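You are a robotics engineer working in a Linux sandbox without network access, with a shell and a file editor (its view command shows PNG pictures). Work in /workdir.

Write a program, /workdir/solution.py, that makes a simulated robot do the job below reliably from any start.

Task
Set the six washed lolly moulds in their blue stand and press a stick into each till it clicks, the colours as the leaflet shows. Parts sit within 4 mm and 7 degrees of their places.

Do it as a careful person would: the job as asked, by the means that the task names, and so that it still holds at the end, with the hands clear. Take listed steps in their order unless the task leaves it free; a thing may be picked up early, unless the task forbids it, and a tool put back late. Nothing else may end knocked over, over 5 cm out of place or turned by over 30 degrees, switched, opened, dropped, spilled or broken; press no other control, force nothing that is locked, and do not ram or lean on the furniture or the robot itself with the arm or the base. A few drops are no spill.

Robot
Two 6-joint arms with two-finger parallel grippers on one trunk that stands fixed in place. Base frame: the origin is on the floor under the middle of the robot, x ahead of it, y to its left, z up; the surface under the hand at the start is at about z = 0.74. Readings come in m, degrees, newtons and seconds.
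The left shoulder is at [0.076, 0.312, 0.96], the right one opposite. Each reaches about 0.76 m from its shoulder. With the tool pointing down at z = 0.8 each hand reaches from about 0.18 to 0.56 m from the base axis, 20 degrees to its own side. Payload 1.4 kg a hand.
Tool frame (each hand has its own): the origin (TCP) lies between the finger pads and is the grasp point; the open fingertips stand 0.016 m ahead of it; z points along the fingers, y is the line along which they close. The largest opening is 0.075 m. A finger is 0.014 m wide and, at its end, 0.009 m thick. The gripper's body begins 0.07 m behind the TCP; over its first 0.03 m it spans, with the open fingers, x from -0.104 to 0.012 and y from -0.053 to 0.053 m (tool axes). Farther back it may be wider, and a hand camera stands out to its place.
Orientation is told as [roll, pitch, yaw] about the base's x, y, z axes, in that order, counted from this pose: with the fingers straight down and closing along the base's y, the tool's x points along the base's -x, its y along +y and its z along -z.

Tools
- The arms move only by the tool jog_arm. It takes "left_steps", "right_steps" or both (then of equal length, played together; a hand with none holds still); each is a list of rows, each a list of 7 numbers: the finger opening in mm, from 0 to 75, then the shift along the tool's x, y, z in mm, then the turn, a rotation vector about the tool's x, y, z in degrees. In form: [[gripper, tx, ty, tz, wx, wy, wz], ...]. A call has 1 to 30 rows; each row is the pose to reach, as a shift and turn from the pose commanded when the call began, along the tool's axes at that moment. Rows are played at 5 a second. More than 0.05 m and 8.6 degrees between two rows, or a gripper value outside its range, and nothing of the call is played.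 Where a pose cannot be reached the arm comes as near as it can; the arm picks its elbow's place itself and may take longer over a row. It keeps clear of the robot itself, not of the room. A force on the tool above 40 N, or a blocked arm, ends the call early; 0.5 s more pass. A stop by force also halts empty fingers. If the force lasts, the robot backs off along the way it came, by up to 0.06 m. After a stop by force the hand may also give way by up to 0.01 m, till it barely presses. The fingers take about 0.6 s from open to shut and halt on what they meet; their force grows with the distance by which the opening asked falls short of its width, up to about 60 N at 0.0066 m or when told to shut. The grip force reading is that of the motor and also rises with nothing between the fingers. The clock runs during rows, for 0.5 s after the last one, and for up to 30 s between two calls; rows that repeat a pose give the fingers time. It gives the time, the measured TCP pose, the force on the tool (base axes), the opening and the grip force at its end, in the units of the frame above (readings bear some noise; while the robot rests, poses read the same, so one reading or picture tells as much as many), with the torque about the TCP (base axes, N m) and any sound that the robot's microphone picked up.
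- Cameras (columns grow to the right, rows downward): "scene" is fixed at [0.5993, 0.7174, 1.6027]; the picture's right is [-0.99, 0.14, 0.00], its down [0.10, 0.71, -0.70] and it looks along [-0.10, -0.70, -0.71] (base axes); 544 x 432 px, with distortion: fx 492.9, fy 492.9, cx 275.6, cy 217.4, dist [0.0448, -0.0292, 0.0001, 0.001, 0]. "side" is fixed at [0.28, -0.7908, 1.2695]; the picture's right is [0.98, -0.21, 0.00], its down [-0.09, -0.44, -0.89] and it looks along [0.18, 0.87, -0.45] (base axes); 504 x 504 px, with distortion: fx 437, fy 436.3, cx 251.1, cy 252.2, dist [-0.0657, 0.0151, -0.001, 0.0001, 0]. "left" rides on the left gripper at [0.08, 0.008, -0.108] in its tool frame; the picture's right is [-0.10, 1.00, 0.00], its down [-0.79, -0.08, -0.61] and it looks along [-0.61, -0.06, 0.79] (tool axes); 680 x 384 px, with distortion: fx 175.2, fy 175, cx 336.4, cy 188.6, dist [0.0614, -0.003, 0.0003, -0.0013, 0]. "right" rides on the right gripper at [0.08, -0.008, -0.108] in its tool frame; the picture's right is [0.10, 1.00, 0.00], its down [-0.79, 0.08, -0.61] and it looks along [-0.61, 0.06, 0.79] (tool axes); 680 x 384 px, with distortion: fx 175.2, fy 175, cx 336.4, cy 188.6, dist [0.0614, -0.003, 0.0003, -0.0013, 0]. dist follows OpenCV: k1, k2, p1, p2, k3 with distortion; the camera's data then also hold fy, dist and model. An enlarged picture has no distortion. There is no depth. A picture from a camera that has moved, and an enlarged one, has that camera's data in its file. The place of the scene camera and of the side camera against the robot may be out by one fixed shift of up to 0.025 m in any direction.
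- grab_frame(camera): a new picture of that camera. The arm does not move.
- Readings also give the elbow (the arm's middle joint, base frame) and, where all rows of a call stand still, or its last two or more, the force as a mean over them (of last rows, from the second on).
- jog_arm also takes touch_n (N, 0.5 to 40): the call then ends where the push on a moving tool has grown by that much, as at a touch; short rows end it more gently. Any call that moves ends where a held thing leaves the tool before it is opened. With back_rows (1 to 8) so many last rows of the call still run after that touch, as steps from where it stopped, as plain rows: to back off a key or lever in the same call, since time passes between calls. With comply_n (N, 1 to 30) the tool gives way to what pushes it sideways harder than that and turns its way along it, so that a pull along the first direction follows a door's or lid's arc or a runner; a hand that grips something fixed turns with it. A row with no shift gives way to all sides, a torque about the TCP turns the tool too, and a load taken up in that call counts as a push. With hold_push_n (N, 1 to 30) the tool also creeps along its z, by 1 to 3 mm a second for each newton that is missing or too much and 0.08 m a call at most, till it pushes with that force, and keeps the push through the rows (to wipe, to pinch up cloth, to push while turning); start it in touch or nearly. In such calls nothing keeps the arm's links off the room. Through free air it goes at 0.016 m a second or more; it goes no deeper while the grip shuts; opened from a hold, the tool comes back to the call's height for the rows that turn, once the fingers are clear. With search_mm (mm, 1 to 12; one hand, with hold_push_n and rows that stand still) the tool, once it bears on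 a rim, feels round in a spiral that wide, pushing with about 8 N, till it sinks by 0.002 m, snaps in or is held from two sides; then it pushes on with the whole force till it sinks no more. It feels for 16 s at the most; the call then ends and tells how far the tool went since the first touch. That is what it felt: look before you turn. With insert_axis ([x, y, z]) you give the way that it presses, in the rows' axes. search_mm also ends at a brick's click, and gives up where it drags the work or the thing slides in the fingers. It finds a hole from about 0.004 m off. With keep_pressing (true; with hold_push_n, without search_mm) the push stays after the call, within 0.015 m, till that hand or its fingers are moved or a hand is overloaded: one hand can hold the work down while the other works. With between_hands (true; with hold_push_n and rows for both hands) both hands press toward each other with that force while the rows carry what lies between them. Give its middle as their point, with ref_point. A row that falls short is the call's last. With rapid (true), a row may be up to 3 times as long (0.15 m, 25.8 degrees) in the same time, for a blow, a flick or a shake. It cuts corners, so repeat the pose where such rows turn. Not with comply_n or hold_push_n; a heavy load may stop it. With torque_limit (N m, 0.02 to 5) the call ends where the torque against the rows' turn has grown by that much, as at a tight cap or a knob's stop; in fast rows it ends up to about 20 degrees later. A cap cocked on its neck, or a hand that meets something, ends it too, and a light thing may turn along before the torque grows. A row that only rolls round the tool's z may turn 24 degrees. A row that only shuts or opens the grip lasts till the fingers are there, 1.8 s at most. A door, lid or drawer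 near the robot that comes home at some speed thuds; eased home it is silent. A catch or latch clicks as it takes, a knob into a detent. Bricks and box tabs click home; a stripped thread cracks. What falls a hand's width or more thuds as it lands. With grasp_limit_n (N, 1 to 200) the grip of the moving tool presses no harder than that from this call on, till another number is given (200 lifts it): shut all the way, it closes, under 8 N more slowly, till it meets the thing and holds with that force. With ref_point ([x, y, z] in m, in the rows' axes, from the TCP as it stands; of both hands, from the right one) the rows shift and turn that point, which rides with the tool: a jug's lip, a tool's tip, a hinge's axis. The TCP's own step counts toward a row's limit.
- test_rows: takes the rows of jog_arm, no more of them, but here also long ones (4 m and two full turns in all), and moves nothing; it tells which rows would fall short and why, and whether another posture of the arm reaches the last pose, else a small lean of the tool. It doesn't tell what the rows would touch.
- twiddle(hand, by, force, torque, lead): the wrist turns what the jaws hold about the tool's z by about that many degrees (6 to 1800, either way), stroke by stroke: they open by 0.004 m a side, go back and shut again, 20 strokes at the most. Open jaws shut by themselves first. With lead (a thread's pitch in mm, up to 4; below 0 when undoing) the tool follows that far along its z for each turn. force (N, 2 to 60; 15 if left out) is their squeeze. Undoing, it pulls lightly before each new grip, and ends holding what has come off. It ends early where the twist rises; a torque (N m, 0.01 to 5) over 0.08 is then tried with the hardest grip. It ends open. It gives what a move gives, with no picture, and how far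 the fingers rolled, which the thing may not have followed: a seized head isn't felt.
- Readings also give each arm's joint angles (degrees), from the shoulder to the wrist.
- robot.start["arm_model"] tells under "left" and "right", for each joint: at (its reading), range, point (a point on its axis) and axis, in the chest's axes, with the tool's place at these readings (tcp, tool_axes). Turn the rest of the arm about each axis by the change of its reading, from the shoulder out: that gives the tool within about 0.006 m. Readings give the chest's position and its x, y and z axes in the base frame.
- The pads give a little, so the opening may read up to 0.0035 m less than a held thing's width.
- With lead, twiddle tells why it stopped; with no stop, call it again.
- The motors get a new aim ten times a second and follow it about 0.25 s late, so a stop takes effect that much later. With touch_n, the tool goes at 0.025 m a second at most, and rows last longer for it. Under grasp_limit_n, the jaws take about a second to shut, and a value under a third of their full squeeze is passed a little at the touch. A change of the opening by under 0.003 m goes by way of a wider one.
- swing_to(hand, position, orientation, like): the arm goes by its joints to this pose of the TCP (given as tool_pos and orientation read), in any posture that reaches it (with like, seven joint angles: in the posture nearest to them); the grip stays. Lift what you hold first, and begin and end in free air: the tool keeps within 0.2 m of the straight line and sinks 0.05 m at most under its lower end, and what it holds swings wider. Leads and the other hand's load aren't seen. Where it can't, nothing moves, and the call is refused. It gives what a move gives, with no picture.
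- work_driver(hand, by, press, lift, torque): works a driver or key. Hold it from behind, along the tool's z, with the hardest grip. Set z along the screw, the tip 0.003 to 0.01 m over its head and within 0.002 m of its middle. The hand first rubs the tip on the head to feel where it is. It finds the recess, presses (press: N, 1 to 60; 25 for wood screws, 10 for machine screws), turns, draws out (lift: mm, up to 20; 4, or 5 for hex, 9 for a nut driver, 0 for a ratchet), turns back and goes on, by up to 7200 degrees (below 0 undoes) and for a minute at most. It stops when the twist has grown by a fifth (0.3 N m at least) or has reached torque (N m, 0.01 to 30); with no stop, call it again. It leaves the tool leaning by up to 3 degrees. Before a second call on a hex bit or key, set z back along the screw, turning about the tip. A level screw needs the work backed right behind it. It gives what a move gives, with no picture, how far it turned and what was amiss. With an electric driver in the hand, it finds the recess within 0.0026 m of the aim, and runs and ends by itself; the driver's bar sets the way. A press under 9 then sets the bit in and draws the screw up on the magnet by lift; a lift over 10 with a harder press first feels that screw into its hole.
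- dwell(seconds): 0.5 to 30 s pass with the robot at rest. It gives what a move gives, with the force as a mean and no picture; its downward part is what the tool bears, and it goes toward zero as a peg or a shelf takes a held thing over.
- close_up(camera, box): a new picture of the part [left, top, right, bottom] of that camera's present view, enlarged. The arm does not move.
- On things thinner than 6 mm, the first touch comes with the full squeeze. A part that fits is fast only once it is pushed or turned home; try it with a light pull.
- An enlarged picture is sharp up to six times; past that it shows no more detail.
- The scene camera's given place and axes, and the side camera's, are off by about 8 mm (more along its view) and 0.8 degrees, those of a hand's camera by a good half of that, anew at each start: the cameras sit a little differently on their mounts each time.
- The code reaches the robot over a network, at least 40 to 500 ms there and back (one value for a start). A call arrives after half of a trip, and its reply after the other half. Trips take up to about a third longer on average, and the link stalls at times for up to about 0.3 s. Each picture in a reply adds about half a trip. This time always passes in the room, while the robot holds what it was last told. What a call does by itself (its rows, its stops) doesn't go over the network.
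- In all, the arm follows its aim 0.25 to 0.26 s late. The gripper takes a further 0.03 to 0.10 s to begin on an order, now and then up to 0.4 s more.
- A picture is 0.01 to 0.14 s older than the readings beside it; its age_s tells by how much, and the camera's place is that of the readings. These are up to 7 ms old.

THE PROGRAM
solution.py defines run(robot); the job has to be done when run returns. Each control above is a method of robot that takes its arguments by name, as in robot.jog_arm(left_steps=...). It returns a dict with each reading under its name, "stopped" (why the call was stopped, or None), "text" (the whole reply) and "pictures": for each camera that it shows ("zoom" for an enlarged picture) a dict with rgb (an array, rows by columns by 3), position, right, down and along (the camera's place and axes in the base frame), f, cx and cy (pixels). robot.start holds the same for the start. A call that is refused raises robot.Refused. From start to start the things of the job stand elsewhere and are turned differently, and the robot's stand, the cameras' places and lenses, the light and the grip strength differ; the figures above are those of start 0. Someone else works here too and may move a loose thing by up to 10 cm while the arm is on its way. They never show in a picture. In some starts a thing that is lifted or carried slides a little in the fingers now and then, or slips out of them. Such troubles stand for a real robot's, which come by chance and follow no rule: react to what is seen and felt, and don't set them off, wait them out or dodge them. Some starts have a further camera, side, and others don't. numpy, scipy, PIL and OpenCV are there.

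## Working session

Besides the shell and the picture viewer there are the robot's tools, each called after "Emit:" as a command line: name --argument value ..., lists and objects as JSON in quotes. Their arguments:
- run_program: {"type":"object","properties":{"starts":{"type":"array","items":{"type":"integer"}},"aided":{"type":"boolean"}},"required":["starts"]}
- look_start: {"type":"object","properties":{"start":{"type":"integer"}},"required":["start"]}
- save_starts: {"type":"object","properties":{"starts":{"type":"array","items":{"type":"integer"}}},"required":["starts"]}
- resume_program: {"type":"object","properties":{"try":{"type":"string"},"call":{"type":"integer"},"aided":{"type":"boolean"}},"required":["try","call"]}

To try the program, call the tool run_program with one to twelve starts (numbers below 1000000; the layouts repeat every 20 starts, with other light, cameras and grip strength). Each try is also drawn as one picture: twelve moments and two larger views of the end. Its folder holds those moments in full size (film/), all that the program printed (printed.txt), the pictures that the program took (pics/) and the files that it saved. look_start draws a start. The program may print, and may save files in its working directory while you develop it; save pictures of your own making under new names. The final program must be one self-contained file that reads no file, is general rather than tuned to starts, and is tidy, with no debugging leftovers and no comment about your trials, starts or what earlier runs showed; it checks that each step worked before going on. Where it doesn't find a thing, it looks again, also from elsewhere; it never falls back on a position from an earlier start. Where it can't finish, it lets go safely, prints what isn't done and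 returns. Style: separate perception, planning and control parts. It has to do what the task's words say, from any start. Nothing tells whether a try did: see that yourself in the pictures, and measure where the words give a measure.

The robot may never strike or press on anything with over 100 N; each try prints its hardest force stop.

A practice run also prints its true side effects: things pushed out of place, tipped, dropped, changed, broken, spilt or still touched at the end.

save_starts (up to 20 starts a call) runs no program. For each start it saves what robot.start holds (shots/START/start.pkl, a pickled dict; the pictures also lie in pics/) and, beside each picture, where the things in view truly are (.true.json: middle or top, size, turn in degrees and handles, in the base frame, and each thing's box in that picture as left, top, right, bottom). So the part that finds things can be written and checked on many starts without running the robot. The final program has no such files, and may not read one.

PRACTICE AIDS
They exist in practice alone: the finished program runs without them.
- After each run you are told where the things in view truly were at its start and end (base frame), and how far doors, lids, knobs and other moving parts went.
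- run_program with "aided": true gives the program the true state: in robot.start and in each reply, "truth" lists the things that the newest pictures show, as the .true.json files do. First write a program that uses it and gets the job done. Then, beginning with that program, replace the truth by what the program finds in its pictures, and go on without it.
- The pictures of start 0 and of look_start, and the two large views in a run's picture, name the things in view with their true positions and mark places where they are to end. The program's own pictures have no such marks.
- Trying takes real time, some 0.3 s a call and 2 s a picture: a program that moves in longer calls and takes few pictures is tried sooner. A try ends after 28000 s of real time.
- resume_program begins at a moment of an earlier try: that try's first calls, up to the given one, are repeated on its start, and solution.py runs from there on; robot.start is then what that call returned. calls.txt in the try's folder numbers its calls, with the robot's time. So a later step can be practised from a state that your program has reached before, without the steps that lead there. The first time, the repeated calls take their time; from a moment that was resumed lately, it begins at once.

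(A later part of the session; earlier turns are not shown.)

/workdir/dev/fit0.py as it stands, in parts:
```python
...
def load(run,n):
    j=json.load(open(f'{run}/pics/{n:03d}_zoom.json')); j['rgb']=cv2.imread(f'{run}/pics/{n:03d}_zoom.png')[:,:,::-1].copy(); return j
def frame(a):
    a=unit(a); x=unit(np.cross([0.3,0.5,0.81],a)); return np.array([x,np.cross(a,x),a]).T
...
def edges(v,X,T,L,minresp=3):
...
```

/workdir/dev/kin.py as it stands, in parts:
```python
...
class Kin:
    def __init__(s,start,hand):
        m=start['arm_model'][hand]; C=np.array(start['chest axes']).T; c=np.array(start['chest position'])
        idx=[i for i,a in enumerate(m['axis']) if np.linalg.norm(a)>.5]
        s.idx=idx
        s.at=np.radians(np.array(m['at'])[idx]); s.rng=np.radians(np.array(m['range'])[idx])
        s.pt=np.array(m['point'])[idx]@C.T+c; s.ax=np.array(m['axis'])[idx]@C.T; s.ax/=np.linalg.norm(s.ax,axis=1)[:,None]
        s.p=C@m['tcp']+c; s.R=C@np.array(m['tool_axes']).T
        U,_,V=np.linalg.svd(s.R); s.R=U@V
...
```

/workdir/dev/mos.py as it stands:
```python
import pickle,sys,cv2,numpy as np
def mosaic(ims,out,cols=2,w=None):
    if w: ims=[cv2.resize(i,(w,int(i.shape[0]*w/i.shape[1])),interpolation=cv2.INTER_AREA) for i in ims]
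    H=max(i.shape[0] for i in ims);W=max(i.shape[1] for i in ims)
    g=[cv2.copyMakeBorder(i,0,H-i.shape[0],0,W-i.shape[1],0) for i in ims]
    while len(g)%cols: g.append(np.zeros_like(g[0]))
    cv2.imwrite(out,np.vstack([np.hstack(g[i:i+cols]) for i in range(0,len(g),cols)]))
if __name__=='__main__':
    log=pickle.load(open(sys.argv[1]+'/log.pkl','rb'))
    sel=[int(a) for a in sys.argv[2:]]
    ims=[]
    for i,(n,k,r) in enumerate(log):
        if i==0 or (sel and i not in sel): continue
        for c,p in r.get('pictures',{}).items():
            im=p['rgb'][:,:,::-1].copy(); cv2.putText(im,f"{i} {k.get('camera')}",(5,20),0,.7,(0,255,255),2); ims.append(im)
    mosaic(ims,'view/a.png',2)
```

View /workdir/view/a.png

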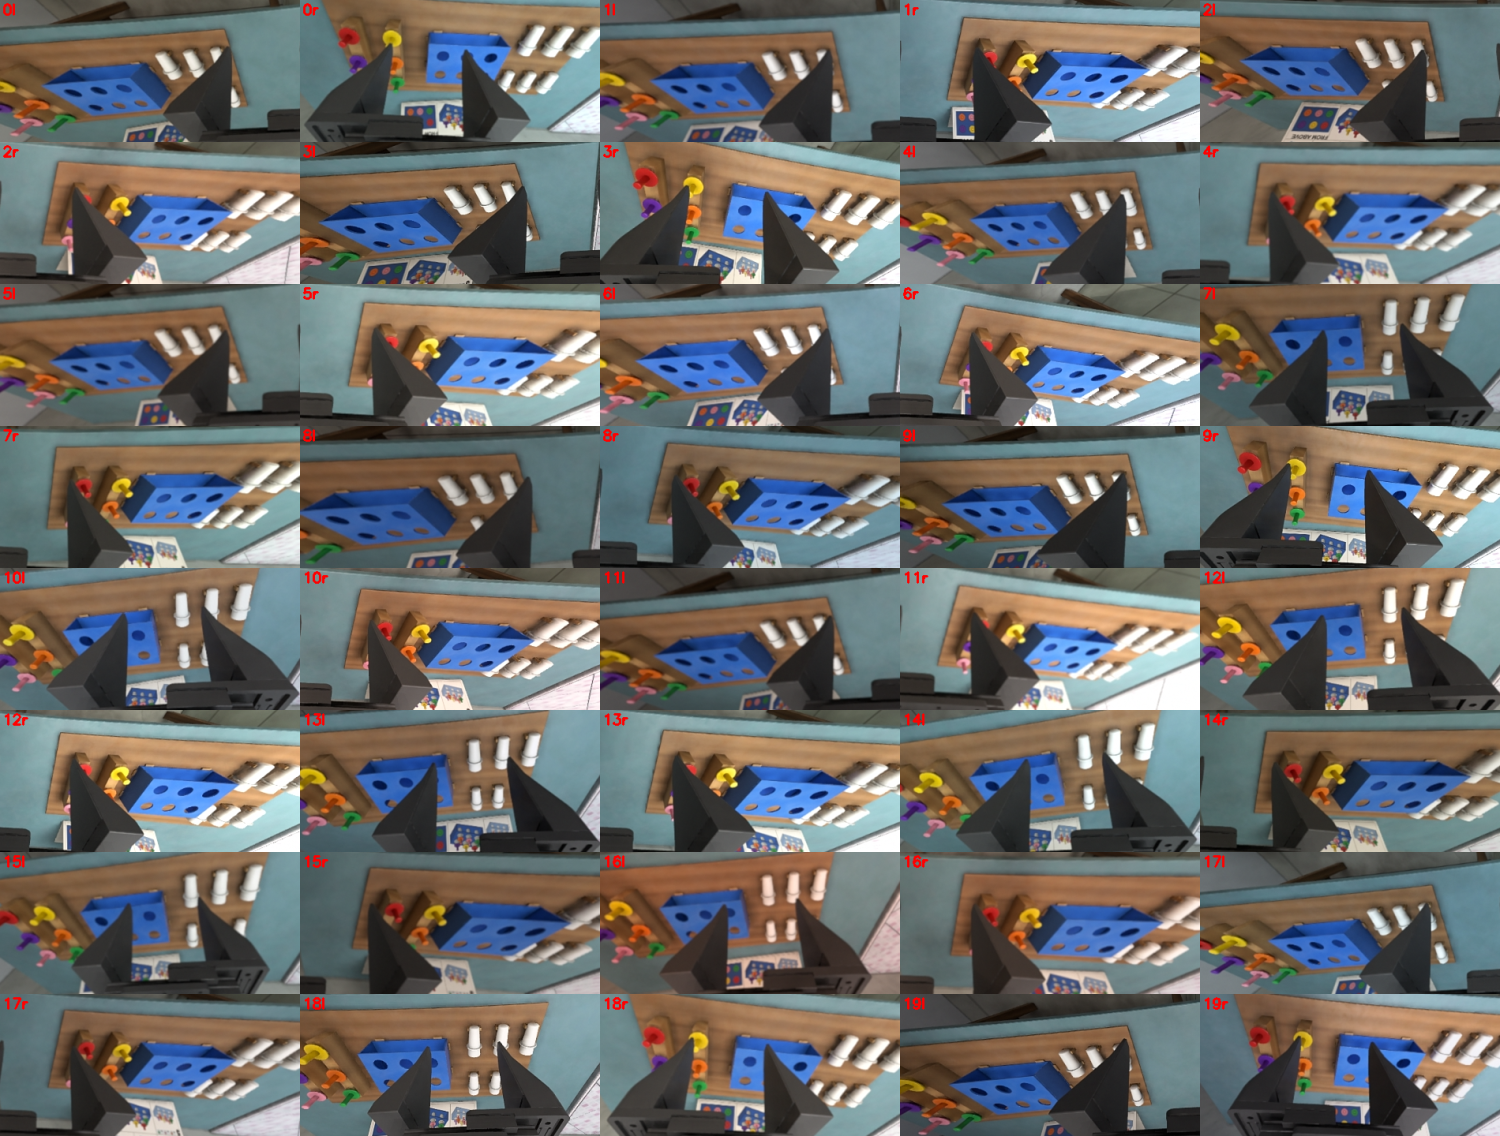

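```bash
cd /workdir; mkdir -p src; cat > src/1_geometry.py <<'E'
"""Set six lolly moulds in their stand and press a stick into each, coloured as the leaflet shows.

Both arms are calibrated against the stand through their hand cameras. Every part is located
by fitting its outline in a hand picture just before it is gripped and before it is put in.
A mould that lies on its side is picked by one hand and passed to the other, which holds it upright.

Lengths are in metres. A pose is a 4x4 matrix in the base frame. A part's own z axis points up
when the part is in its place, and its origin is the face on which it then rests.
"""
from dataclasses import dataclass
from functools import lru_cache
from itertools import combinations, product

import cv2
import numpy as np
from scipy.spatial import ConvexHull
from scipy.spatial.transform import Rotation

# ======================================================================================
# Geometry
# ======================================================================================

MM = 1e-3
DEG = np.pi / 180
UP = np.array([0.0, 0.0, 1.0])
TOOL_DOWN = np.diag([-1.0, 1.0, -1.0])


def unit(v):
    v = np.asarray(v, float)
    return v / np.maximum(np.linalg.norm(v, axis=-1, keepdims=True), 1e-12)


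def turn(rotvec):
    return Rotation.from_rotvec(rotvec).as_matrix()


def pose(rot=np.eye(3), pos=(0.0, 0.0, 0.0)):
    out = np.eye(4)
    out[:3, :3], out[:3, 3] = rot, pos
    return out


def inverse(T):
    return np.linalg.inv(T)


def place(T, points):
    """The points, given in the frame of T (one pose or a stack), in the frame around it."""
    moved = np.asarray(points, float) @ np.swapaxes(T[..., :3, :3], -1, -2)
    return moved + (T[..., None, :3, 3] if T.ndim > 2 else T[:3, 3])


def shifted(T, offset):
    out = T.copy()
    out[..., :3, 3] += offset
    return out


def twisted(T, step):
    """T shifted by step[:3] and turned about its own origin by step[3:], in base axes."""
    return pose(turn(step[3:]) @ T[:3, :3], T[:3, 3] + step[:3])


def gap(A, B):
    """The shift and turn that twisted() needs to take A to B; works on stacks as well."""
    rot = B[..., :3, :3] @ np.swapaxes(A[..., :3, :3], -1, -2)
    return np.concatenate([B[..., :3, 3] - A[..., :3, 3], Rotation.from_matrix(rot).as_rotvec()], -1)


def angle(a, b):
    return np.arccos(np.clip(unit(a) @ unit(b), -1, 1))


def swung(azimuth, tilt):
    """A rotation that leans the down direction by tilt (degrees) toward the azimuth."""
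    return turn(azimuth * DEG * UP) @ turn([0, -tilt * DEG, 0])


def aim(azimuth, tilt):
    """The tool's axes when it leans by tilt from straight down toward the azimuth."""
    return swung(azimuth, tilt) @ TOOL_DOWN


def aligned(T, axis):
    """T turned the shortest way so that its z lies along the axis."""
    return twisted(T, np.r_[0, 0, 0, unit(np.cross(T[:3, 2], axis)) * angle(T[:3, 2], axis)])


def grid(*axes):
    return np.array(list(product(*axes)), float)


def steps(limit, step):
    return np.arange(-round(limit / step), round(limit / step) + 1) * step


def segment(a, b, spacing):
    """Evenly spread points between a and b, without the ends."""
    count = max(1, round(np.linalg.norm(b - a) / spacing))
    return a + ((np.arange(count) + 0.5) / count)[:, None] * (b - a)


def circle(radius, height, spacing):
    """Points of a circle round the z axis, and their radial directions."""
    around = np.linspace(0, 2 * np.pi, max(12, round(2 * np.pi * radius / spacing)), endpoint=False)
    radial = np.c_[np.cos(around), np.sin(around), 0 * around]
    return radius * radial + height * UP, radial


def edge_normals(eye, points, tangents, outward):
    """Normals of the planes through the eye and the edges, on their outward side."""
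    normals = unit(np.cross(tangents, points - eye))
    return normals * np.sign(np.sum(normals * outward, -1, keepdims=True))


class Lathe:
    """A solid of revolution about z, from a profile of (height, radius) in millimetres."""

    def __init__(self, profile):
        self.profile = np.array(profile, float) * MM
        self.low, self.high = self.profile[0, 0], self.profile[-1, 0]
        self.cones = [(a, b) for a, b in zip(self.profile, self.profile[1:]) if b[0] > a[0]]
        self.border = np.vstack([(self.low, 0), self.profile, (self.high, 0)])
        self.size = np.linalg.norm(self.profile, axis=1).max()
        levels = np.arange(self.low, self.high, 8 * MM)
        rings = list(self.profile) + [(s, self.radius(s)) for s in levels]
        self.skin = np.vstack([circle(r, s, 9 * MM)[0] for s, r in rings])

    def radius(self, height):
        return np.interp(height, *self.profile.T)

    def distance(self, points):
        flat = np.stack([points[..., 2], np.hypot(points[..., 0], points[..., 1])], -1)
        nearest = np.inf
        for a, b in zip(self.border, self.border[1:]):
            along = np.clip((flat - a) @ (b - a) / ((b - a) @ (b - a)), 0, 1)
            nearest = np.minimum(nearest, np.linalg.norm(flat - a - along[..., None] * (b - a), axis=-1))
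        inside = (flat[..., 0] > self.low) & (flat[..., 0] < self.high) & (flat[..., 1] < self.radius(flat[..., 0]))
        return np.where(inside, -nearest, nearest)

    def blocks(self, eye, points, far=1.0, margin=0.0):
        """Whether each ray from the eye meets the solid within far times the way to its point."""
        ray = points - eye
        rise = np.where(np.abs(ray[:, 2]) < 1e-9, 1e-9, ray[:, 2])
        hit = np.zeros(len(points), bool)
        for (s0, r0), (s1, r1) in self.cones:
            slope = (r1 - r0) / (s1 - s0)
            ends = (s0 - margin - eye[2]) / rise, (s1 + margin - eye[2]) / rise
            first, last = np.maximum(np.minimum(*ends), 0), np.minimum(np.maximum(*ends), far)
            radius, growth = r0 + margin + slope * (eye[2] - s0), slope * ray[:, 2]
            a = ray[:, 0] ** 2 + ray[:, 1] ** 2 - growth ** 2
            b = ray[:, :2] @ eye[:2] - radius * growth
            c = eye[:2] @ eye[:2] - radius ** 2
            t = np.array([first, last, np.clip(-b / np.maximum(a, 1e-12), first, last)])
            hit |= (last > first) & ((a * t * t + 2 * b * t + c).min(0) < 0)
        return hit

    def outline(self, eye, spacing):
        """Points of the silhouette as seen from the eye, with their edge normals."""
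        points, tangents, outward = [], [], []
        bearing, away = np.arctan2(eye[1], eye[0]), max(np.hypot(eye[0], eye[1]), 1e-6)
        for ((s0, r0), (s1, r1)), side in product(self.cones, (1, -1)):
            slope = (r1 - r0) / (s1 - s0)
            around = bearing + side * np.arccos(np.clip((r0 + slope * (eye[2] - s0)) / away, -1, 1))
            radial = np.array([np.cos(around), np.sin(around), 0])
            line = segment(r0 * radial + s0 * UP, r1 * radial + s1 * UP, spacing)
            points.append(line)
            tangents.append(np.tile(slope * radial + UP, (len(line), 1)))
            outward.append(np.tile(radial, (len(line), 1)))
        for before, corner, after in zip(self.border, self.border[1:], self.border[2:]):
            bulge = unit(corner - before) + unit(corner - after)
            ring, radial = circle(corner[1], corner[0], spacing)
            points.append(ring)
            tangents.append(np.cross(UP, radial))
            outward.append(bulge[0] * UP + bulge[1] * radial)
        points, tangents, outward = map(np.vstack, (points, tangents, outward))
        free = ~self.blocks(eye, points, 10.0, -0.02 * MM)
        return points[free], edge_normals(eye, points[free], tangents[free], outward[free])


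class Hull:
    """The convex solid round some corner points."""

    def __init__(self, corners, spacing=15 * MM):
        hull = ConvexHull(corners)
        self.corners = hull.points[hull.vertices]
        self.planes = np.unique(hull.equations.round(6), axis=0)
        self.size = np.linalg.norm(self.corners, axis=1).max()
        skin = [self.corners]
        for triangle in hull.points[hull.simplices]:
            n = int(np.linalg.norm(triangle - np.roll(triangle, 1, 0), axis=1).max() / spacing * 1.5) + 1
            skin.append(np.array([(i, j, n - i - j) for i in range(n + 1) for j in range(n + 1 - i)]) @ triangle / n)
        skin = np.vstack(skin)
        spread = np.unique(np.round(skin / spacing), axis=0, return_index=True)[1]
        self.skin = np.vstack([self.corners, skin[spread]])

    def distance(self, points):
        return (points @ self.planes[:, :3].T + self.planes[:, 3]).max(-1)

    def blocks(self, eye, points, far=1.0, margin=0.0):
        """Whether each ray from the eye meets the solid within far times the way to its point."""
        rate = (points - eye) @ self.planes[:, :3].T
        rate = np.where(np.abs(rate) < 1e-9, 1e-9, rate)
        t = (margin - self.planes[:, 3] - self.planes[:, :3] @ eye) / rate
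        return np.where(rate < 0, t, 0).max(1, initial=0) < np.where(rate > 0, t, far).min(1, initial=far)


class StandShape(Hull):
    """The stand: a box whose top has two rows of three holes. Its origin is the middle of the top."""

    HALF = (74 * MM, 108 * MM)
    HEIGHT = 66 * MM
    HOLE_RADIUS = 17.6 * MM
    HOLES = grid((36 * MM, -36 * MM), (68 * MM, 0, -68 * MM), (0,))

    def __init__(self):
        (a, b), h = self.HALF, self.HEIGHT
        super().__init__(grid((-a, a), (-b, b), (-h, 0)))
        self.top = np.array([(a, b, 0), (-a, b, 0), (-a, -b, 0), (a, -b, 0)])

    def outline(self, eye, spacing):
        """The rims of the top and of the holes, and the rest of the silhouette."""
        points, tangents, outward = [], [], []
        drop = self.HEIGHT * UP
        for a, b in zip(self.top, np.roll(self.top, 1, 0)):
            out = unit(a + b)
            for start, end, side, is_rim in ((a, b, out, True), (a, a - drop, np.sign(a), False),
                                             (a - drop, b - drop, out - UP, False)):
                line = segment(start, end, 1.5 * spacing)
                if not is_rim:
                    line = line[~self.blocks(eye, line, 10.0, -0.1 * MM)]
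                points.append(line)
                tangents.append(np.tile(end - start, (len(line), 1)))
                outward.append(np.tile(side, (len(line), 1)))
        ring, radial = circle(self.HOLE_RADIUS, 0, spacing)
        for hole in self.HOLES:
            points.append(hole + ring)
            tangents.append(np.cross(UP, radial))
            outward.append(-radial)
        points, tangents, outward = map(np.vstack, (points, tangents, outward))
        return points, edge_normals(eye, points, tangents, outward)


class FingerOutline:
    """The edges of both fingers that the hand's own camera sees against the room, in the tool frame."""

    EDGE = MM * np.array([(-49.6, 2.2, -32.9), (-7, -0.3, 12.8), (6.3, 0, 15.9), (6.9, 2.6, 15.6),
                          (6.8, 7.6, -11.5), (6.6, 24.4, -51.6)])
    OUTWARD = np.array([(0, -1, 0), (0, -1, 0), (1, 0, 1), (0, 1, 0), (0, 1, 0)], float)
    DENSITY = (0.4, 1, 4, 1, 0.5)

    def __init__(self, width):
        self.width = width

    def outline(self, eye, spacing):
        points, tangents, outward = [], [], []
        for side in (1, -1):
            mirror = np.array([1, side, 1])
            edge = (self.EDGE + (0, self.width / 2, 0)) * mirror
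            for a, b, out, density in zip(edge, edge[1:], self.OUTWARD * mirror, self.DENSITY):
                line = segment(a, b, spacing / density)
                points.append(line)
                tangents.append(np.tile(b - a, (len(line), 1)))
                outward.append(np.tile(out, (len(line), 1)))
        points, tangents, outward = map(np.vstack, (points, tangents, outward))
        return points, edge_normals(eye, points, tangents, outward)


FINGER = MM * np.array([(7, 0, 16), (-7, 0, 14), (7, 4, 16), (-7, 4, 14), (7, 9, 0), (7, 26, -52), (7, 26, -70),
                        (7, 0, -70), (-84, 0, -70), (-84, 14, -70)])
PALM = [Hull(MM * grid((-104, 12), (-53, 53), (-70, -100))),
        Hull(np.vstack([circle(38 * MM, z * MM, 30 * MM)[0] - (44 * MM, 0, 0) for z in (-100, -150)]), 25 * MM),
        Hull(np.vstack([circle(70 * MM, z * MM, 50 * MM)[0] - (44 * MM, 0, 0) for z in (-150, -270)]), 35 * MM),
        Hull(MM * np.vstack([grid((68, 98), (-22, 22), (-96, -126)), grid((-10,), (-8, 8), (-120, -140))]))]


@lru_cache(None)
def hand_solids(opening_mm):
    """Fingers, palm, wrist and camera in the tool frame."""
    finger = FINGER + (0, opening_mm * MM / 2, 0)
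    return [Hull(finger, 7 * MM), Hull(finger * (1, -1, 1), 7 * MM)] + PALM


@lru_cache(None)
def hand_skin(opening_mm):
    return np.vstack([solid.skin for solid in hand_solids(opening_mm)])


@dataclass(frozen=True, eq=False)
class Kind:
    """A sort of part: its shape, the heights at which it is gripped, and how it may lie on a table."""
    name: str
    shape: Lathe
    head: float
    shank: float
    rest_tilts: tuple


MOULD = Kind("mould", Lathe([(-56, 11), (-54, 13.15), (0, 16.3), (0, 21.5), (3, 21.5), (3, 16.5), (29, 18)]),
             head=21 * MM, shank=-24 * MM, rest_tilts=(86,))
STICK = Kind("stick", Lathe([(-56.7, 3), (-8, 4), (-8, 13), (0, 15), (0, 22.2), (2.5, 22.2), (2.5, 6.9), (32.7, 6.9),
                             (34.8, 7.8), (38, 7.8), (39.3, 6.9)]),
             head=21 * MM, shank=-30 * MM, rest_tilts=(71, 112))
STAND = StandShape()
RIM_HEIGHT = MOULD.shape.high
SURFACE_HEIGHT = 0.745


@dataclass(eq=False)
class Body:
    shape: object
    pose: np.ndarray


@dataclass(eq=False)
class Part:
    kind: Kind
    colour: str
    pose: np.ndarray
    hole: int = None
    racked: bool = False

    @property
    def shape(self):
        return self.kind.shape

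    @property
    def name(self):
        return f"{self.colour} {self.kind.name}"


class Chain:
    """One arm's kinematics: as its motors read it and, once calibrated, as it truly stands.

    The calibration holds six joint offsets, six joint sags, the shift and tilt of the arm's foot,
    and a turn of the tool.
    """

    PRIOR = np.r_[np.zeros(6), 0, 0.012, 0.022, 0.105, 0.03, 0, np.zeros(9)]
    SPREAD = np.r_[DEG * np.array([2, 0.6, 0.6, 2.5, 2.5, 2.5]), 1e-4, 0.01, 0.02, 0.03, 0.015, 1e-4,
                   [12 * MM] * 3, [0.5 * DEG] * 6]
    LIMIT_MARGIN = DEG * np.array([(3, 3), (3, 3), (24, 3), (3, 3), (6, 6), (4, 4)])

    def __init__(self, start, side):
        model = start["arm_model"][side]
        chest = pose(np.array(start["chest axes"]).T, start["chest position"])
        self.used = [i for i, axis in enumerate(model["axis"]) if np.linalg.norm(axis) > 0.5]
        self.home = DEG * np.array(model["at"])[self.used]
        self.limits = DEG * np.array(model["range"])[self.used]
        self.points = place(chest, np.array(model["point"])[self.used])
        self.axes = unit(np.array(model["axis"])[self.used] @ chest[:3, :3].T)
        self.tool = chest @ pose(Rotation.from_matrix(np.array(model["tool_axes"]).T).as_matrix(), model["tcp"])
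        self.calibration = self.PRIOR.copy()
        self.sightings = []

    def read(self, q):
        """The tool's poses by the motors, with a point and the axis of each joint, for a stack of angles."""
        T = np.tile(np.eye(4), (len(q), 1, 1))
        points, axes = np.empty((2, len(q), 6, 3))
        for j, (point, axis) in enumerate(zip(self.points, self.axes)):
            points[:, j], axes[:, j] = T[:, :3, :3] @ point + T[:, :3, 3], T[:, :3, :3] @ axis
            link = np.tile(np.eye(4), (len(q), 1, 1))
            link[:, :3, :3] = turn((q[:, j, None] - self.home[j]) * axis)
            link[:, :3, 3] = point - link[:, :3, :3] @ point
            T = T @ link
        return T @ self.tool, points, axes

    def true(self, q, calibration=None):
        """As read(), but where the tool truly is."""
        c = self.calibration if calibration is None else calibration
        tool, points, axes = self.read(q)
        weight = place(tool, [(-44 * MM, 0, -130 * MM)])
        levers = np.sum(np.cross(weight - points, -UP) * axes, -1)
        tool, points, axes = self.read(q + c[:6] + c[6:12] * levers)
        tilt = turn(c[15:18])
        foot = pose(tilt, self.points[0] - tilt @ self.points[0] + c[12:15])
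        return foot @ tool @ pose(turn(c[18:21])), points, axes

    def joints_at(self, reading, q):
        """The joint angles near q that give exactly this read pose."""
        return self._descend(self.read, reading[None], q[None], self.limits + (-0.1, 0.1), 4)[0][0]

    def solve(self, goals, spare=1.0):
        """Joint angles for a stack of true poses, and which of these are in reach."""
        wrist = place(goals, [(-44 * MM, 0, -200 * MM)])[:, 0] - self.points[0]
        at_home = place(self.tool, (-44 * MM, 0, -200 * MM)) - self.points[0]
        swing = np.arctan2(wrist[:, 1], wrist[:, 0]) - np.arctan2(at_home[1], at_home[0])
        q = np.tile(DEG * np.array([0, 25, 95, 25, 90, 0]), (len(goals), 1))
        q[:, 0] = self.home[0] + swing * np.sign(self.axes[0, 2])
        return self._descend(self.true, goals, q, self.limits + spare * self.LIMIT_MARGIN * (1, -1), 30)

    @staticmethod
    def _descend(forward, goals, q, limits, rounds):
        q, weights = q.copy(), np.array([1, 1, 1, 0.2, 0.2, 0.2])
        left = np.arange(len(q))
        for _ in range(rounds):
            tool, points, axes = forward(q[left])
            error = gap(tool, goals[left]) * weights
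            J = np.concatenate([np.cross(axes, tool[:, None, :3, 3] - points), axes], -1) * weights
            step = np.linalg.solve(J @ np.swapaxes(J, 1, 2) + 2e-5 * np.eye(6), J @ error[..., None])[..., 0]
            step /= np.maximum(1, np.abs(step).max(1, keepdims=True) / 0.4)
            q[left] = np.clip(q[left] + step, *limits.T)
            left = left[np.linalg.norm(error, axis=1) > 0.1 * MM]
            if not len(left):
                break
        return q, ~np.isin(np.arange(len(q)), left)

    def learn(self, q, tool, covariance):
        """Refit the calibration, given that the tool was seen at this true pose with these angles."""
        play = np.diag(np.r_[[0.5 * MM] * 3, [0.13 * DEG] * 3] ** 2)
        self.sightings.append((q, tool, np.linalg.inv(np.linalg.cholesky(covariance + play))))
        qs, tools, whiten = map(np.array, zip(*self.sightings))

        def misfit(c):
            return (whiten @ gap(tools, self.true(qs, c)[0])[..., None])[..., 0]

        for _ in range(4):
            c = self.calibration
            r = misfit(c)
            trust = np.repeat(1 / np.sqrt(1 + np.sum(r ** 2, 1) / 30), 6)
            J = np.array([(misfit(c + 1e-2 * d) - r).ravel() / 1e-2 for d in np.diag(self.SPREAD)]).T
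            A = np.vstack([J * trust[:, None], np.eye(len(c))])
            b = np.r_[r.ravel() * trust, (c - self.PRIOR) / self.SPREAD]
            self.calibration = c - self.SPREAD * np.linalg.lstsq(A, b, rcond=None)[0]


E
cat > src/2_perception.py <<'E'
# ======================================================================================
# Perception
# ======================================================================================

# Hue and its tolerance in degrees, then the ramps over saturation and brightness.
COLOURS = {
    "red": (359, 12, (0.55, 0.68), (0.15, 0.25)),
    "orange": (22, 13, (0.66, 0.76), (0.40, 0.55)),
    "yellow": (50, 12, (0.55, 0.68), (0.30, 0.45)),
    "green": (137, 32, (0.35, 0.50), (0.12, 0.20)),
    "purple": (275, 28, (0.35, 0.50), (0.12, 0.20)),
    "pink": (344, 20, (0.18, 0.26), (0.40, 0.55)),
    "blue": (220, 20, (0.35, 0.50), (0.08, 0.15)),
}
STICK_COLOURS = ("red", "orange", "yellow", "green", "purple", "pink")


def ramp(x, low, high):
    return np.clip((x - low) / (high - low), 0, 1)


def sample(image, uv):
    flat = uv.reshape(-1, uv.shape[-2], 2).astype(np.float32)
    values = cv2.remap(image, flat[..., 0], flat[..., 1], cv2.INTER_LINEAR, borderMode=cv2.BORDER_REPLICATE)
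    return values.reshape(uv.shape[:-1] + image.shape[2:])


def white_balance(rgb):
    """Channel gains that make the brightest nearly grey things in a picture neutral."""
    pixels = rgb.reshape(-1, 3).astype(np.float32)
    low, high = pixels.min(1), pixels.max(1)
    grey = pixels[(low > 0.72 * high) & (high < 248) & (low > 100)]
    if len(grey) < 100:
        return np.ones(3, np.float32)
    white = np.median(grey[grey.min(1) >= np.percentile(grey.min(1), 80)], 0)
    return (white.mean() / white).astype(np.float32)


class View:
    """An undistorted picture with the pose of its camera; what the own hand covers counts as unseen."""

    def __init__(self, picture, camera, gains, own_hand=()):
        self.camera, self.focal = camera, picture["f"]
        self.centre = np.array([picture["cx"], picture["cy"]])
        self.image = cv2.GaussianBlur(picture["rgb"].astype(np.float32), (0, 0), 0.8)
        balanced = np.where(self.image.min(2, keepdims=True) > 245, self.image, self.image * gains)
        self.hue, self.saturation, self.value = cv2.split(cv2.cvtColor(balanced / 255, cv2.COLOR_RGB2HSV))
        self.maps = {}
        self.open = np.zeros(self.image.shape[:2], np.float32)
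        self.open[4:-4, 4:-4] = 1
        for corners in own_hand:
            shadow = cv2.convexHull(self.project(corners).round().astype(np.int32))
            cv2.fillConvexPoly(self.open, shadow, 0)
            cv2.polylines(self.open, [shadow], True, 0, 5)

    @property
    def eye(self):
        return self.camera[:3, 3]

    def local(self, points):
        return (points - self.eye) @ self.camera[:3, :3]

    def project(self, points):
        local = self.local(points)
        return self.centre + self.focal * local[..., :2] / np.maximum(local[..., 2:], 1e-3)

    def ray(self, pixel):
        return self.camera[:3, :3] @ np.r_[(pixel - self.centre) / self.focal, 1]

    def at_height(self, pixel, height):
        """Where a pixel's ray meets a level plane; None where it does not."""
        ray = self.ray(pixel)
        return self.eye + ray * (height - self.eye[2]) / ray[2] if ray[2] < -0.1 and height < self.eye[2] else None

    def pixels_per_metre(self, point):
        return self.focal / max(self.local(point)[2], 0.03)

    def likeness(self, colour):
        """For each pixel, from 0 to 1, how much it looks like the colour."""
        if colour not in self.maps:
            if colour == "white":
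                like = ramp(self.saturation, 0.26, 0.16) * ramp(self.value, 0.25, 0.55)
            elif colour == "black":
                like = ramp(self.value, 0.42, 0.30)
            else:
                hue, tolerance, saturation, value = COLOURS[colour]
                off = np.abs((self.hue - hue + 180) % 360 - 180)
                like = ramp(off, tolerance, 0.7 * tolerance) * ramp(self.saturation, *saturation)
                like *= ramp(self.value, *value)
                if colour == "pink":
                    like *= ramp(self.saturation, 0.66, 0.56)
            self.maps[colour] = like.astype(np.float32)
        return self.maps[colour]

    def contrast(self, colour):
        """As likeness(), but a white thing also stands out against a duller white."""
        return self.likeness(colour) * np.minimum(self.value, 1) if colour == "white" else self.likeness(colour)


@dataclass
class Fit:
    """A pose found in a picture. Support is the share of the visible outline that was found there."""
    pose: np.ndarray
    covariance: np.ndarray
    support: float
    seen: float

    def good(self, support=0.6, seen=0.3):
        return self.support >= support and self.seen >= seen


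def spread(shift, tilt, height=None, spin=None):
    """Standard deviations of a pose: shifts in millimetres, turns in degrees."""
    return np.r_[MM * np.array([shift, shift, height or shift]), DEG * np.array([tilt, tilt, spin or tilt])]


def trace(view, shape, T, screens):
    """The visible outline of a shape: points, edge normals, and the share of the whole that it is."""
    spacing = np.clip(5 / view.pixels_per_metre(T[:3, 3]), 1.5 * MM, 4 * MM)
    points, normals = shape.outline(place(inverse(T), view.eye), spacing)
    points, normals = place(T, points), normals @ T[:3, :3].T
    visible = (view.local(points)[:, 2] > 0.02) & (sample(view.open, view.project(points)) > 0.5)
    for body in screens:
        to_body = inverse(body.pose)
        visible &= ~body.shape.blocks(place(to_body, view.eye), place(to_body, points), 0.98, 0.5 * MM)
    return points[visible], normals[visible], visible.mean()


def find_edges(view, colour, pixels, directions, reach):
    """For each outline pixel, the offset along its direction to the best edge, and whether there is one."""
    offsets = np.arange(-reach - 2.5, reach + 2.51, 0.5)
    lines = pixels[:, None] + offsets[:, None] * directions[:, None]
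    shades, like = sample(view.image, lines), sample(view.contrast(colour), lines)
    slope = np.linalg.norm(shades[:, 2:] - shades[:, :-2], axis=2)
    before, here, after = slope[:, 3:-5], slope[:, 4:-4], slope[:, 5:-3]
    inner, outer, offsets = like[:, 1:-9], like[:, 9:-1], offsets[5:-5]
    gate = inner * (0.25 + np.clip(inner - outer, -0.2, 1))
    if colour == "blue":
        value = sample(view.value, lines)
        gate *= (value[:, 1:-9] / np.maximum(value[:, :-9].max(1, keepdims=True), 0.05)) ** 2
    is_edge = (here >= before) & (here >= after) & (here > 2.5) & (inner > 0.12)
    score = is_edge * np.sqrt(here) * gate * np.exp(-(offsets / (1.2 * reach)) ** 2)
    best = np.arange(len(pixels)), score.argmax(1)
    bend = np.minimum(before[best] - 2 * here[best] + after[best], -1e-6)
    return offsets[best[1]] + 0.25 * (before[best] - after[best]) / bend, score[best] > 0


def refine(view, shape, colour, guess, sigma, screens=(), reach=3 * MM, expected=None):
    """Move a shape from the guess until its outline lies on the picture's edges."""
    T, expected = guess, guess if expected is None else expected
    prior = np.diag(sigma ** -2.0)
    widest = max(3.0, reach * view.pixels_per_metre(guess[:3, 3]))
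    for search in np.round(np.r_[widest, np.geomspace(widest, 2, 6), 2] * 2) / 2:
        points, normals, seen = trace(view, shape, T, screens)
        if len(points) < 12:
            return Fit(T, np.diag(sigma ** 2), 0.0, seen)
        across = (normals @ view.camera[:3, :3])[:, :2]
        length = np.linalg.norm(across, axis=1, keepdims=True)
        offsets, found = find_edges(view, colour, view.project(points), across / length, search)
        pull = normals * view.focal / (view.local(points)[:, 2:] * length)
        J = np.hstack([pull, np.cross(points - T[:3, 3], pull)])
        step, scale = np.zeros(6), max(0.6, search / 4)
        for _ in range(4):
            weight = found / (scale ** 2 + (offsets - J @ step) ** 2) / 2
            information = J.T @ (J * weight[:, None]) + prior
            step = np.linalg.solve(information, J.T @ (weight * offsets) + prior @ gap(T, expected))
        T = twisted(T, step)
    support = np.mean(found & (np.abs(offsets - J @ step) < 1.0))
    return Fit(T, np.linalg.inv(information), support, seen)


def slide(view, shape, colour, guess, shifts, step, screens=()):
    """The shift of the guess that puts the most colour just inside its outline and the least outside."""
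    points, normals, seen = trace(view, shape, guess, screens)
    if len(points) < 12:
        return 0.0, guess
    every = max(1, len(points) // 120)
    points, across = points[::every], unit((normals[::every] @ view.camera[:3, :3])[:, :2])
    depth = max(1.5, 0.7 * step * view.pixels_per_metre(guess[:3, 3]))
    pixels = view.project(points + shifts[:, None])
    like = view.contrast(colour)
    score = sum(sample(like, pixels - k * depth * across) - sample(like, pixels + k * depth * across) for k in (0.5, 1))
    score = np.mean(score * sample(view.open, pixels), 1) / 2 * min(1, seen / 0.4)
    return score.max(), shifted(guess, shifts[score.argmax()])


def locate(view, shape, colour, guess, sigma, screens=(), within=9 * MM):
    """Find a shape that is within some distance of the guess."""
    step = max(within / 5, 1.5 * MM)
    shifts = grid(steps(within, step), steps(within, step), steps(within, 3 * step)) @ view.camera[:3, :3].T
    starts = [guess, slide(view, shape, colour, guess, shifts, step, screens)[1]]
    fits = [refine(view, shape, colour, start, sigma, screens, expected=guess) for start in starts]
    return max(fits, key=lambda fit: fit.support * min(fit.seen, 0.5))


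def blobs(mask, smallest):
    """The outer contours of a mask's patches, the largest first."""
    contours = cv2.findContours(mask.astype(np.uint8), cv2.RETR_EXTERNAL, cv2.CHAIN_APPROX_NONE)[0]
    return sorted((c for c in contours if cv2.contourArea(c) >= smallest), key=cv2.contourArea, reverse=True)


def middle(contour):
    m = cv2.moments(contour)
    return np.array([m["m10"], m["m01"]]) / m["m00"]


def find_stand(view, screens=()):
    """The stand, anywhere in the picture, with its x axis pointing away from the robot; else None."""
    top, fits = SURFACE_HEIGHT + 5 * MM + STAND.HEIGHT, []
    shifts = grid(steps(48 * MM, 6 * MM), steps(48 * MM, 6 * MM), steps(24 * MM, 12 * MM))
    for contour in blobs(view.likeness("blue") > 0.5, 600)[:2]:
        spot = view.at_height(middle(cv2.convexHull(contour)), top - STAND.HEIGHT / 2)
        if spot is None:
            continue
        guesses = [pose(swung(heading, 0), np.r_[spot[:2], top]) for heading in range(-90, 90, 6)]
        ranked = sorted((slide(view, STAND, "blue", g, shifts, 8 * MM, screens) for g in guesses), key=lambda s: -s[0])
        for _, guess in ranked[:3]:
            rough = refine(view, STAND, "blue", guess, spread(20, 4), screens, 12 * MM)
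            fits.append(refine(view, STAND, "blue", rough.pose, spread(20, 4), screens, 4 * MM))
    fits = [fit for fit in fits if fit.good(0.55, 0.5)]
    if not fits:
        return None
    best = max(fits, key=lambda fit: fit.support)
    if best.pose[0, 0] < 0:
        best.pose = best.pose @ pose(swung(180, 0))
    return best


def read_plan(view):
    """The colours in the leaflet's view from above, back row first and each row from the left; else None."""
    blue, discs = view.likeness("blue"), []
    for colour in STICK_COLOURS:
        found = []
        for contour in blobs(view.likeness(colour) > 0.4, 40)[:8]:
            hull = cv2.convexHull(contour)
            if len(hull) < 5:
                continue
            centre, axes, _ = cv2.fitEllipse(hull)
            halo = centre + 1.35 * (hull[:, 0] - centre)
            oval = cv2.contourArea(contour) / max(np.pi * axes[0] * axes[1] / 4, 1)
            if 0.75 < oval < 1.1 and np.mean(sample(blue, halo) > 0.4) > 0.8:
                found.append(np.array(centre))
        discs.append(found)
    cells = grid((0, 1), (0, 1, 2))
    for centres in map(np.array, product(*discs)):
        ray = view.ray(centres.mean(0))
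        upward = unit(view.project(view.eye + ray + 0.01 * UP) - centres.mean(0))
        for row in combinations(range(6), 3):
            other = [i for i in range(6) if i not in row]
            rise = centres[list(row)].mean(0) - centres[other].mean(0)
            if unit(rise) @ upward < 0.3:
                continue
            rightward = centres @ (-rise[1], rise[0])
            order = sorted(row, key=rightward.__getitem__) + sorted(other, key=rightward.__getitem__)
            warp = cv2.findHomography(centres[order], cells)[0]
            if warp is not None and np.abs(cv2.perspectiveTransform(centres[None, order], warp)[0] - cells).max() < 0.06:
                return tuple(STICK_COLOURS[i] for i in order)
    return None


def rest_height(kind, tilt):
    """How high a part's origin is over the surface on which it rests with its axis tilted so."""
    heights, radii = kind.shape.profile.T
    return np.max(radii * np.sin(tilt * DEG) - heights * np.cos(tilt * DEG))


def rack_screen(T):
    """What hides the foot of a stick that stands in a rack or a mould."""
    return Body(STICK_SOCKET, T)


STICK_SOCKET = Lathe([(-60, 19), (-1, 19)])


def filled(view, shape, colour, T, screens):
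    """The share of a part's inside that has its colour, leaving out what is hidden."""
    heights = np.linspace(shape.low + 4 * MM, shape.high - 4 * MM, 16)
    core = place(T, heights[:, None] * UP)
    across = unit(np.cross(T[:3, 2], core - view.eye)) * shape.radius(heights)[:, None]
    points = np.vstack([core + k * across for k in (-0.5, 0, 0.5)])
    visible = sample(view.open, view.project(points)) > 0.5
    for body in screens:
        to_body = inverse(body.pose)
        visible &= ~body.shape.blocks(place(to_body, view.eye), place(to_body, points), 0.98, 0.5 * MM)
    return np.mean(sample(view.likeness(colour), view.project(points))[visible] > 0.3) if visible.any() else 0.0


def find_parts(view, kind, colour, floors, screens, in_area, count):
    """Up to count parts of a colour that lie or stand on one of the floors, within an area."""
    shape, found, screens = kind.shape, [], list(screens)
    mask = ((view.likeness(colour) > 0.5) & (view.open > 0)).astype(np.uint8)
    mask = cv2.morphologyEx(mask, cv2.MORPH_CLOSE, np.ones((3, 3), np.uint8))
    depth = cv2.distanceTransform(mask, cv2.DIST_L2, 3)
    attitudes = [(h, t) for t in kind.rest_tilts for h in range(0, 360, 15)] + [(0, 0), (0, 180)]
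    shifts = grid(steps(32 * MM, 4 * MM), steps(32 * MM, 4 * MM), (0,))
    for _ in range(200):
        _, thickness, _, seed = cv2.minMaxLoc(depth)
        if thickness < 2 or len(found) >= count:
            break
        cv2.circle(depth, seed, int(2 * thickness) + 2, 0, -1)
        guesses = []
        for floor in floors:
            spot = view.at_height(np.array(seed), floor + 30 * MM)
            if spot is None or not in_area(spot) or not 3 * MM < thickness / view.pixels_per_metre(spot) < 35 * MM:
                continue
            for heading, tilt in attitudes:
                spot = view.at_height(np.array(seed), floor + rest_height(kind, tilt))
                if spot is not None:
                    guesses.append(pose(swung(heading, tilt), spot))
        trials = []
        for guess in guesses:
            racked = kind is STICK and guess[2, 2] > 0.99
            trials.append((*slide(view, shape, colour, guess, shifts, 4 * MM, screens + racked * [rack_screen(guess)]),
                           racked))
        fits = []
        for score, guess, racked in sorted(trials, key=lambda t: -t[0])[:4]:
            if score < 0.2:
                continue
            hiding = screens + racked * [rack_screen(guess)]
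            fit = refine(view, shape, colour, guess, spread(10, 2 if racked else 8, 6), hiding, 5 * MM)
            hiding = screens + racked * [rack_screen(fit.pose)]
            fit = refine(view, shape, colour, fit.pose, spread(10, 2 if racked else 8, 6), hiding, expected=guess)
            if fit.good(0.62, 0.35) and filled(view, shape, colour, fit.pose, hiding) > 0.8:
                fits.append((fit.support + score, fit, racked))
        if fits:
            _, fit, racked = max(fits, key=lambda f: f[0])
            part = Part(kind, colour, fit.pose, racked=racked)
            cv2.fillConvexPoly(depth, cv2.convexHull(view.project(place(fit.pose, shape.skin)).astype(np.int32)), 0)
            if all(np.linalg.norm(other.pose[:3, 3] - fit.pose[:3, 3]) > 25 * MM for other in found):
                found.append(part)
                screens.append(part)
    return found


E
cat > dev/lib.py <<'E'
import glob,pickle,sys,time
for f in sorted(glob.glob('/workdir/src/[1-5]*.py')): exec(compile(open(f).read(),f,'exec'))
sys.path.insert(0,'/workdir/dev')
from mos import mosaic
np.set_printoptions(precision=4,suppress=True,linewidth=200)
def overlay(view,items,k=1):
    im=cv2.resize(np.clip(view.image,0,255).astype(np.uint8)[:,:,::-1],None,fx=k,fy=k,interpolation=cv2.INTER_CUBIC).copy()
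    for shape,T,screens in items:
        P,N,_=trace(view,shape,T,screens)
        for u in view.project(P): cv2.circle(im,(int((u[0]+.5)*k*16-8),int((u[1]+.5)*k*16-8)),13,(255,0,255) if shape is not STAND else (0,255,255),-1,cv2.LINE_AA,4)
    return im
E
cat > dev/t1.py <<'E'
exec(open('dev/lib.py').read())
ims=[]
for run in('004_start4','004_start1','004_start11'):
  log=pickle.load(open(f'runs/{run}/log.pkl','rb'))
  for h,(i0,i1,i2,i3) in(('right',(2,3,6,12)),('left',(32,33,36,42))):
    ch=Chain(log[0][2],h)
    def state(i):
        j=max(k for k in range(i) if 'left_tool_pos' in log[k][2]); r=log[j][2]
        T=pose(Rotation.from_euler('xyz',r[h+'_orientation'],degrees=True).as_matrix()@TOOL_DOWN,r[h+'_tool_pos'])
        q=ch.joints_at(T,DEG*np.array(r[h+'_joint angles'])[ch.used]); p=log[i][2]['pictures']['zoom']
        cam=pose(Rotation.from_matrix(np.array([p['right'],p['down'],p['along']]).T).as_matrix(),p['position'])
        return q,inverse(T)@cam,p,r[h+'_gripper_width']
    gains=white_balance(state(i1)[2]['rgb']); offs=[]
    for i in(i2,i3):
        q,mount,p,w=state(i); v=View(p,mount,gains)
        f=locate(v,FingerOutline(w),'black',np.eye(4),spread(6,0.3),within=12*MM); offs.append(f.pose)
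        print(run,h,'fingers',np.round(gap(np.eye(4),f.pose)*np.r_[[1e3]*3,[57.3]*3],1),round(f.support,2),np.round(np.sqrt(np.diag(f.covariance))[:3]*1e3,2))
    q,mount,p,w=state(i1); T=ch.true(q[None])[0][0]; cam=T@inverse(offs[0])@mount
    own=[place(T,s.corners) for s in hand_solids(round(w*1e3))[:3]]
    v=View(p,cam,gains,own); t=time.time(); f=find_stand(v); print('  stand',gains,f.pose[:3,3],f.support,f.seen,time.time()-t)
    D=pose(np.eye(3),(.485,-.01,.816))@inverse(f.pose); v.camera=D@cam; st=Body(STAND,D@f.pose)
    items=[(STAND,st.pose,[])]; t=time.time()
    area=lambda s:.25<s[0]<.72 and abs(s[1])<.5
    for kind,c,n in [(MOULD,'white',6)]+[(STICK,c,1) for c in STICK_COLOURS]:
        for pt in find_parts(v,kind,c,[.75],[st],area,n):
            print('    ',pt.name,pt.pose[:3,3],pt.pose[:3,2]); items.append((pt.shape,pt.pose,[st]+pt.racked*[rack_screen(pt.pose)]))
    print('  t',time.time()-t); ims.append(overlay(v,items))
mosaic(ims,'view/a.png',2)
E
python3 dev/t1.py
```

```text
004_start4 right fingers [-2.  -0.6 -1.2  0.1 -0.3 -0.1] 0.92 [0.08 0.08 0.2 ]
004_start4 right fingers [-1.8 -0.8 -2.2  0.2 -0.1 -0.1] 0.87 [0.52 0.05 0.89]
  stand [0.9768 0.9916 1.0333] [ 0.4791 -0.0112  0.8065] 0.7339449541284404 0.8766756032171582 2.2720208168029785
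     white mould [0.4249 0.2504 0.7723] [ 0.9985  0.0342 -0.0425]
     white mould [0.4248 0.1744 0.7731] [ 0.9995  0.0182 -0.027 ]
     white mould [0.5956 0.2504 0.7707] [ 0.9998 -0.0082 -0.0154]
     white mould [0.5961 0.3262 0.7702] [ 0.9999 -0.0121 -0.0054]
     white mould [0.729  0.0941 0.7656] [-0.0609  0.9928  0.1032]
     white mould [0.4369 0.2971 0.7681] [-0.2406 -0.9704 -0.0218]Traceback (most recent call last):
  File "/workdir/dev/t1.py", line 25, in <module>
    for pt in find_parts(v,kind,c,[.75],[st],area,n):
              ~~~~~~~~~~^^^^^^^^^^^^^^^^^^^^^^^^^^^^
  File "/workdir/src/2_perception.py", line 313, in find_parts
    trials.append((*slide(view, shape, colour, guess, shifts, 4 * MM, screens + racked * [rack_screen(guess)]),
                                                                                ~~~~~~~^~~~~~~~~~~~~~~~~~~~~~
TypeError: can't multiply sequence by non-int of type 'numpy.bool'
```

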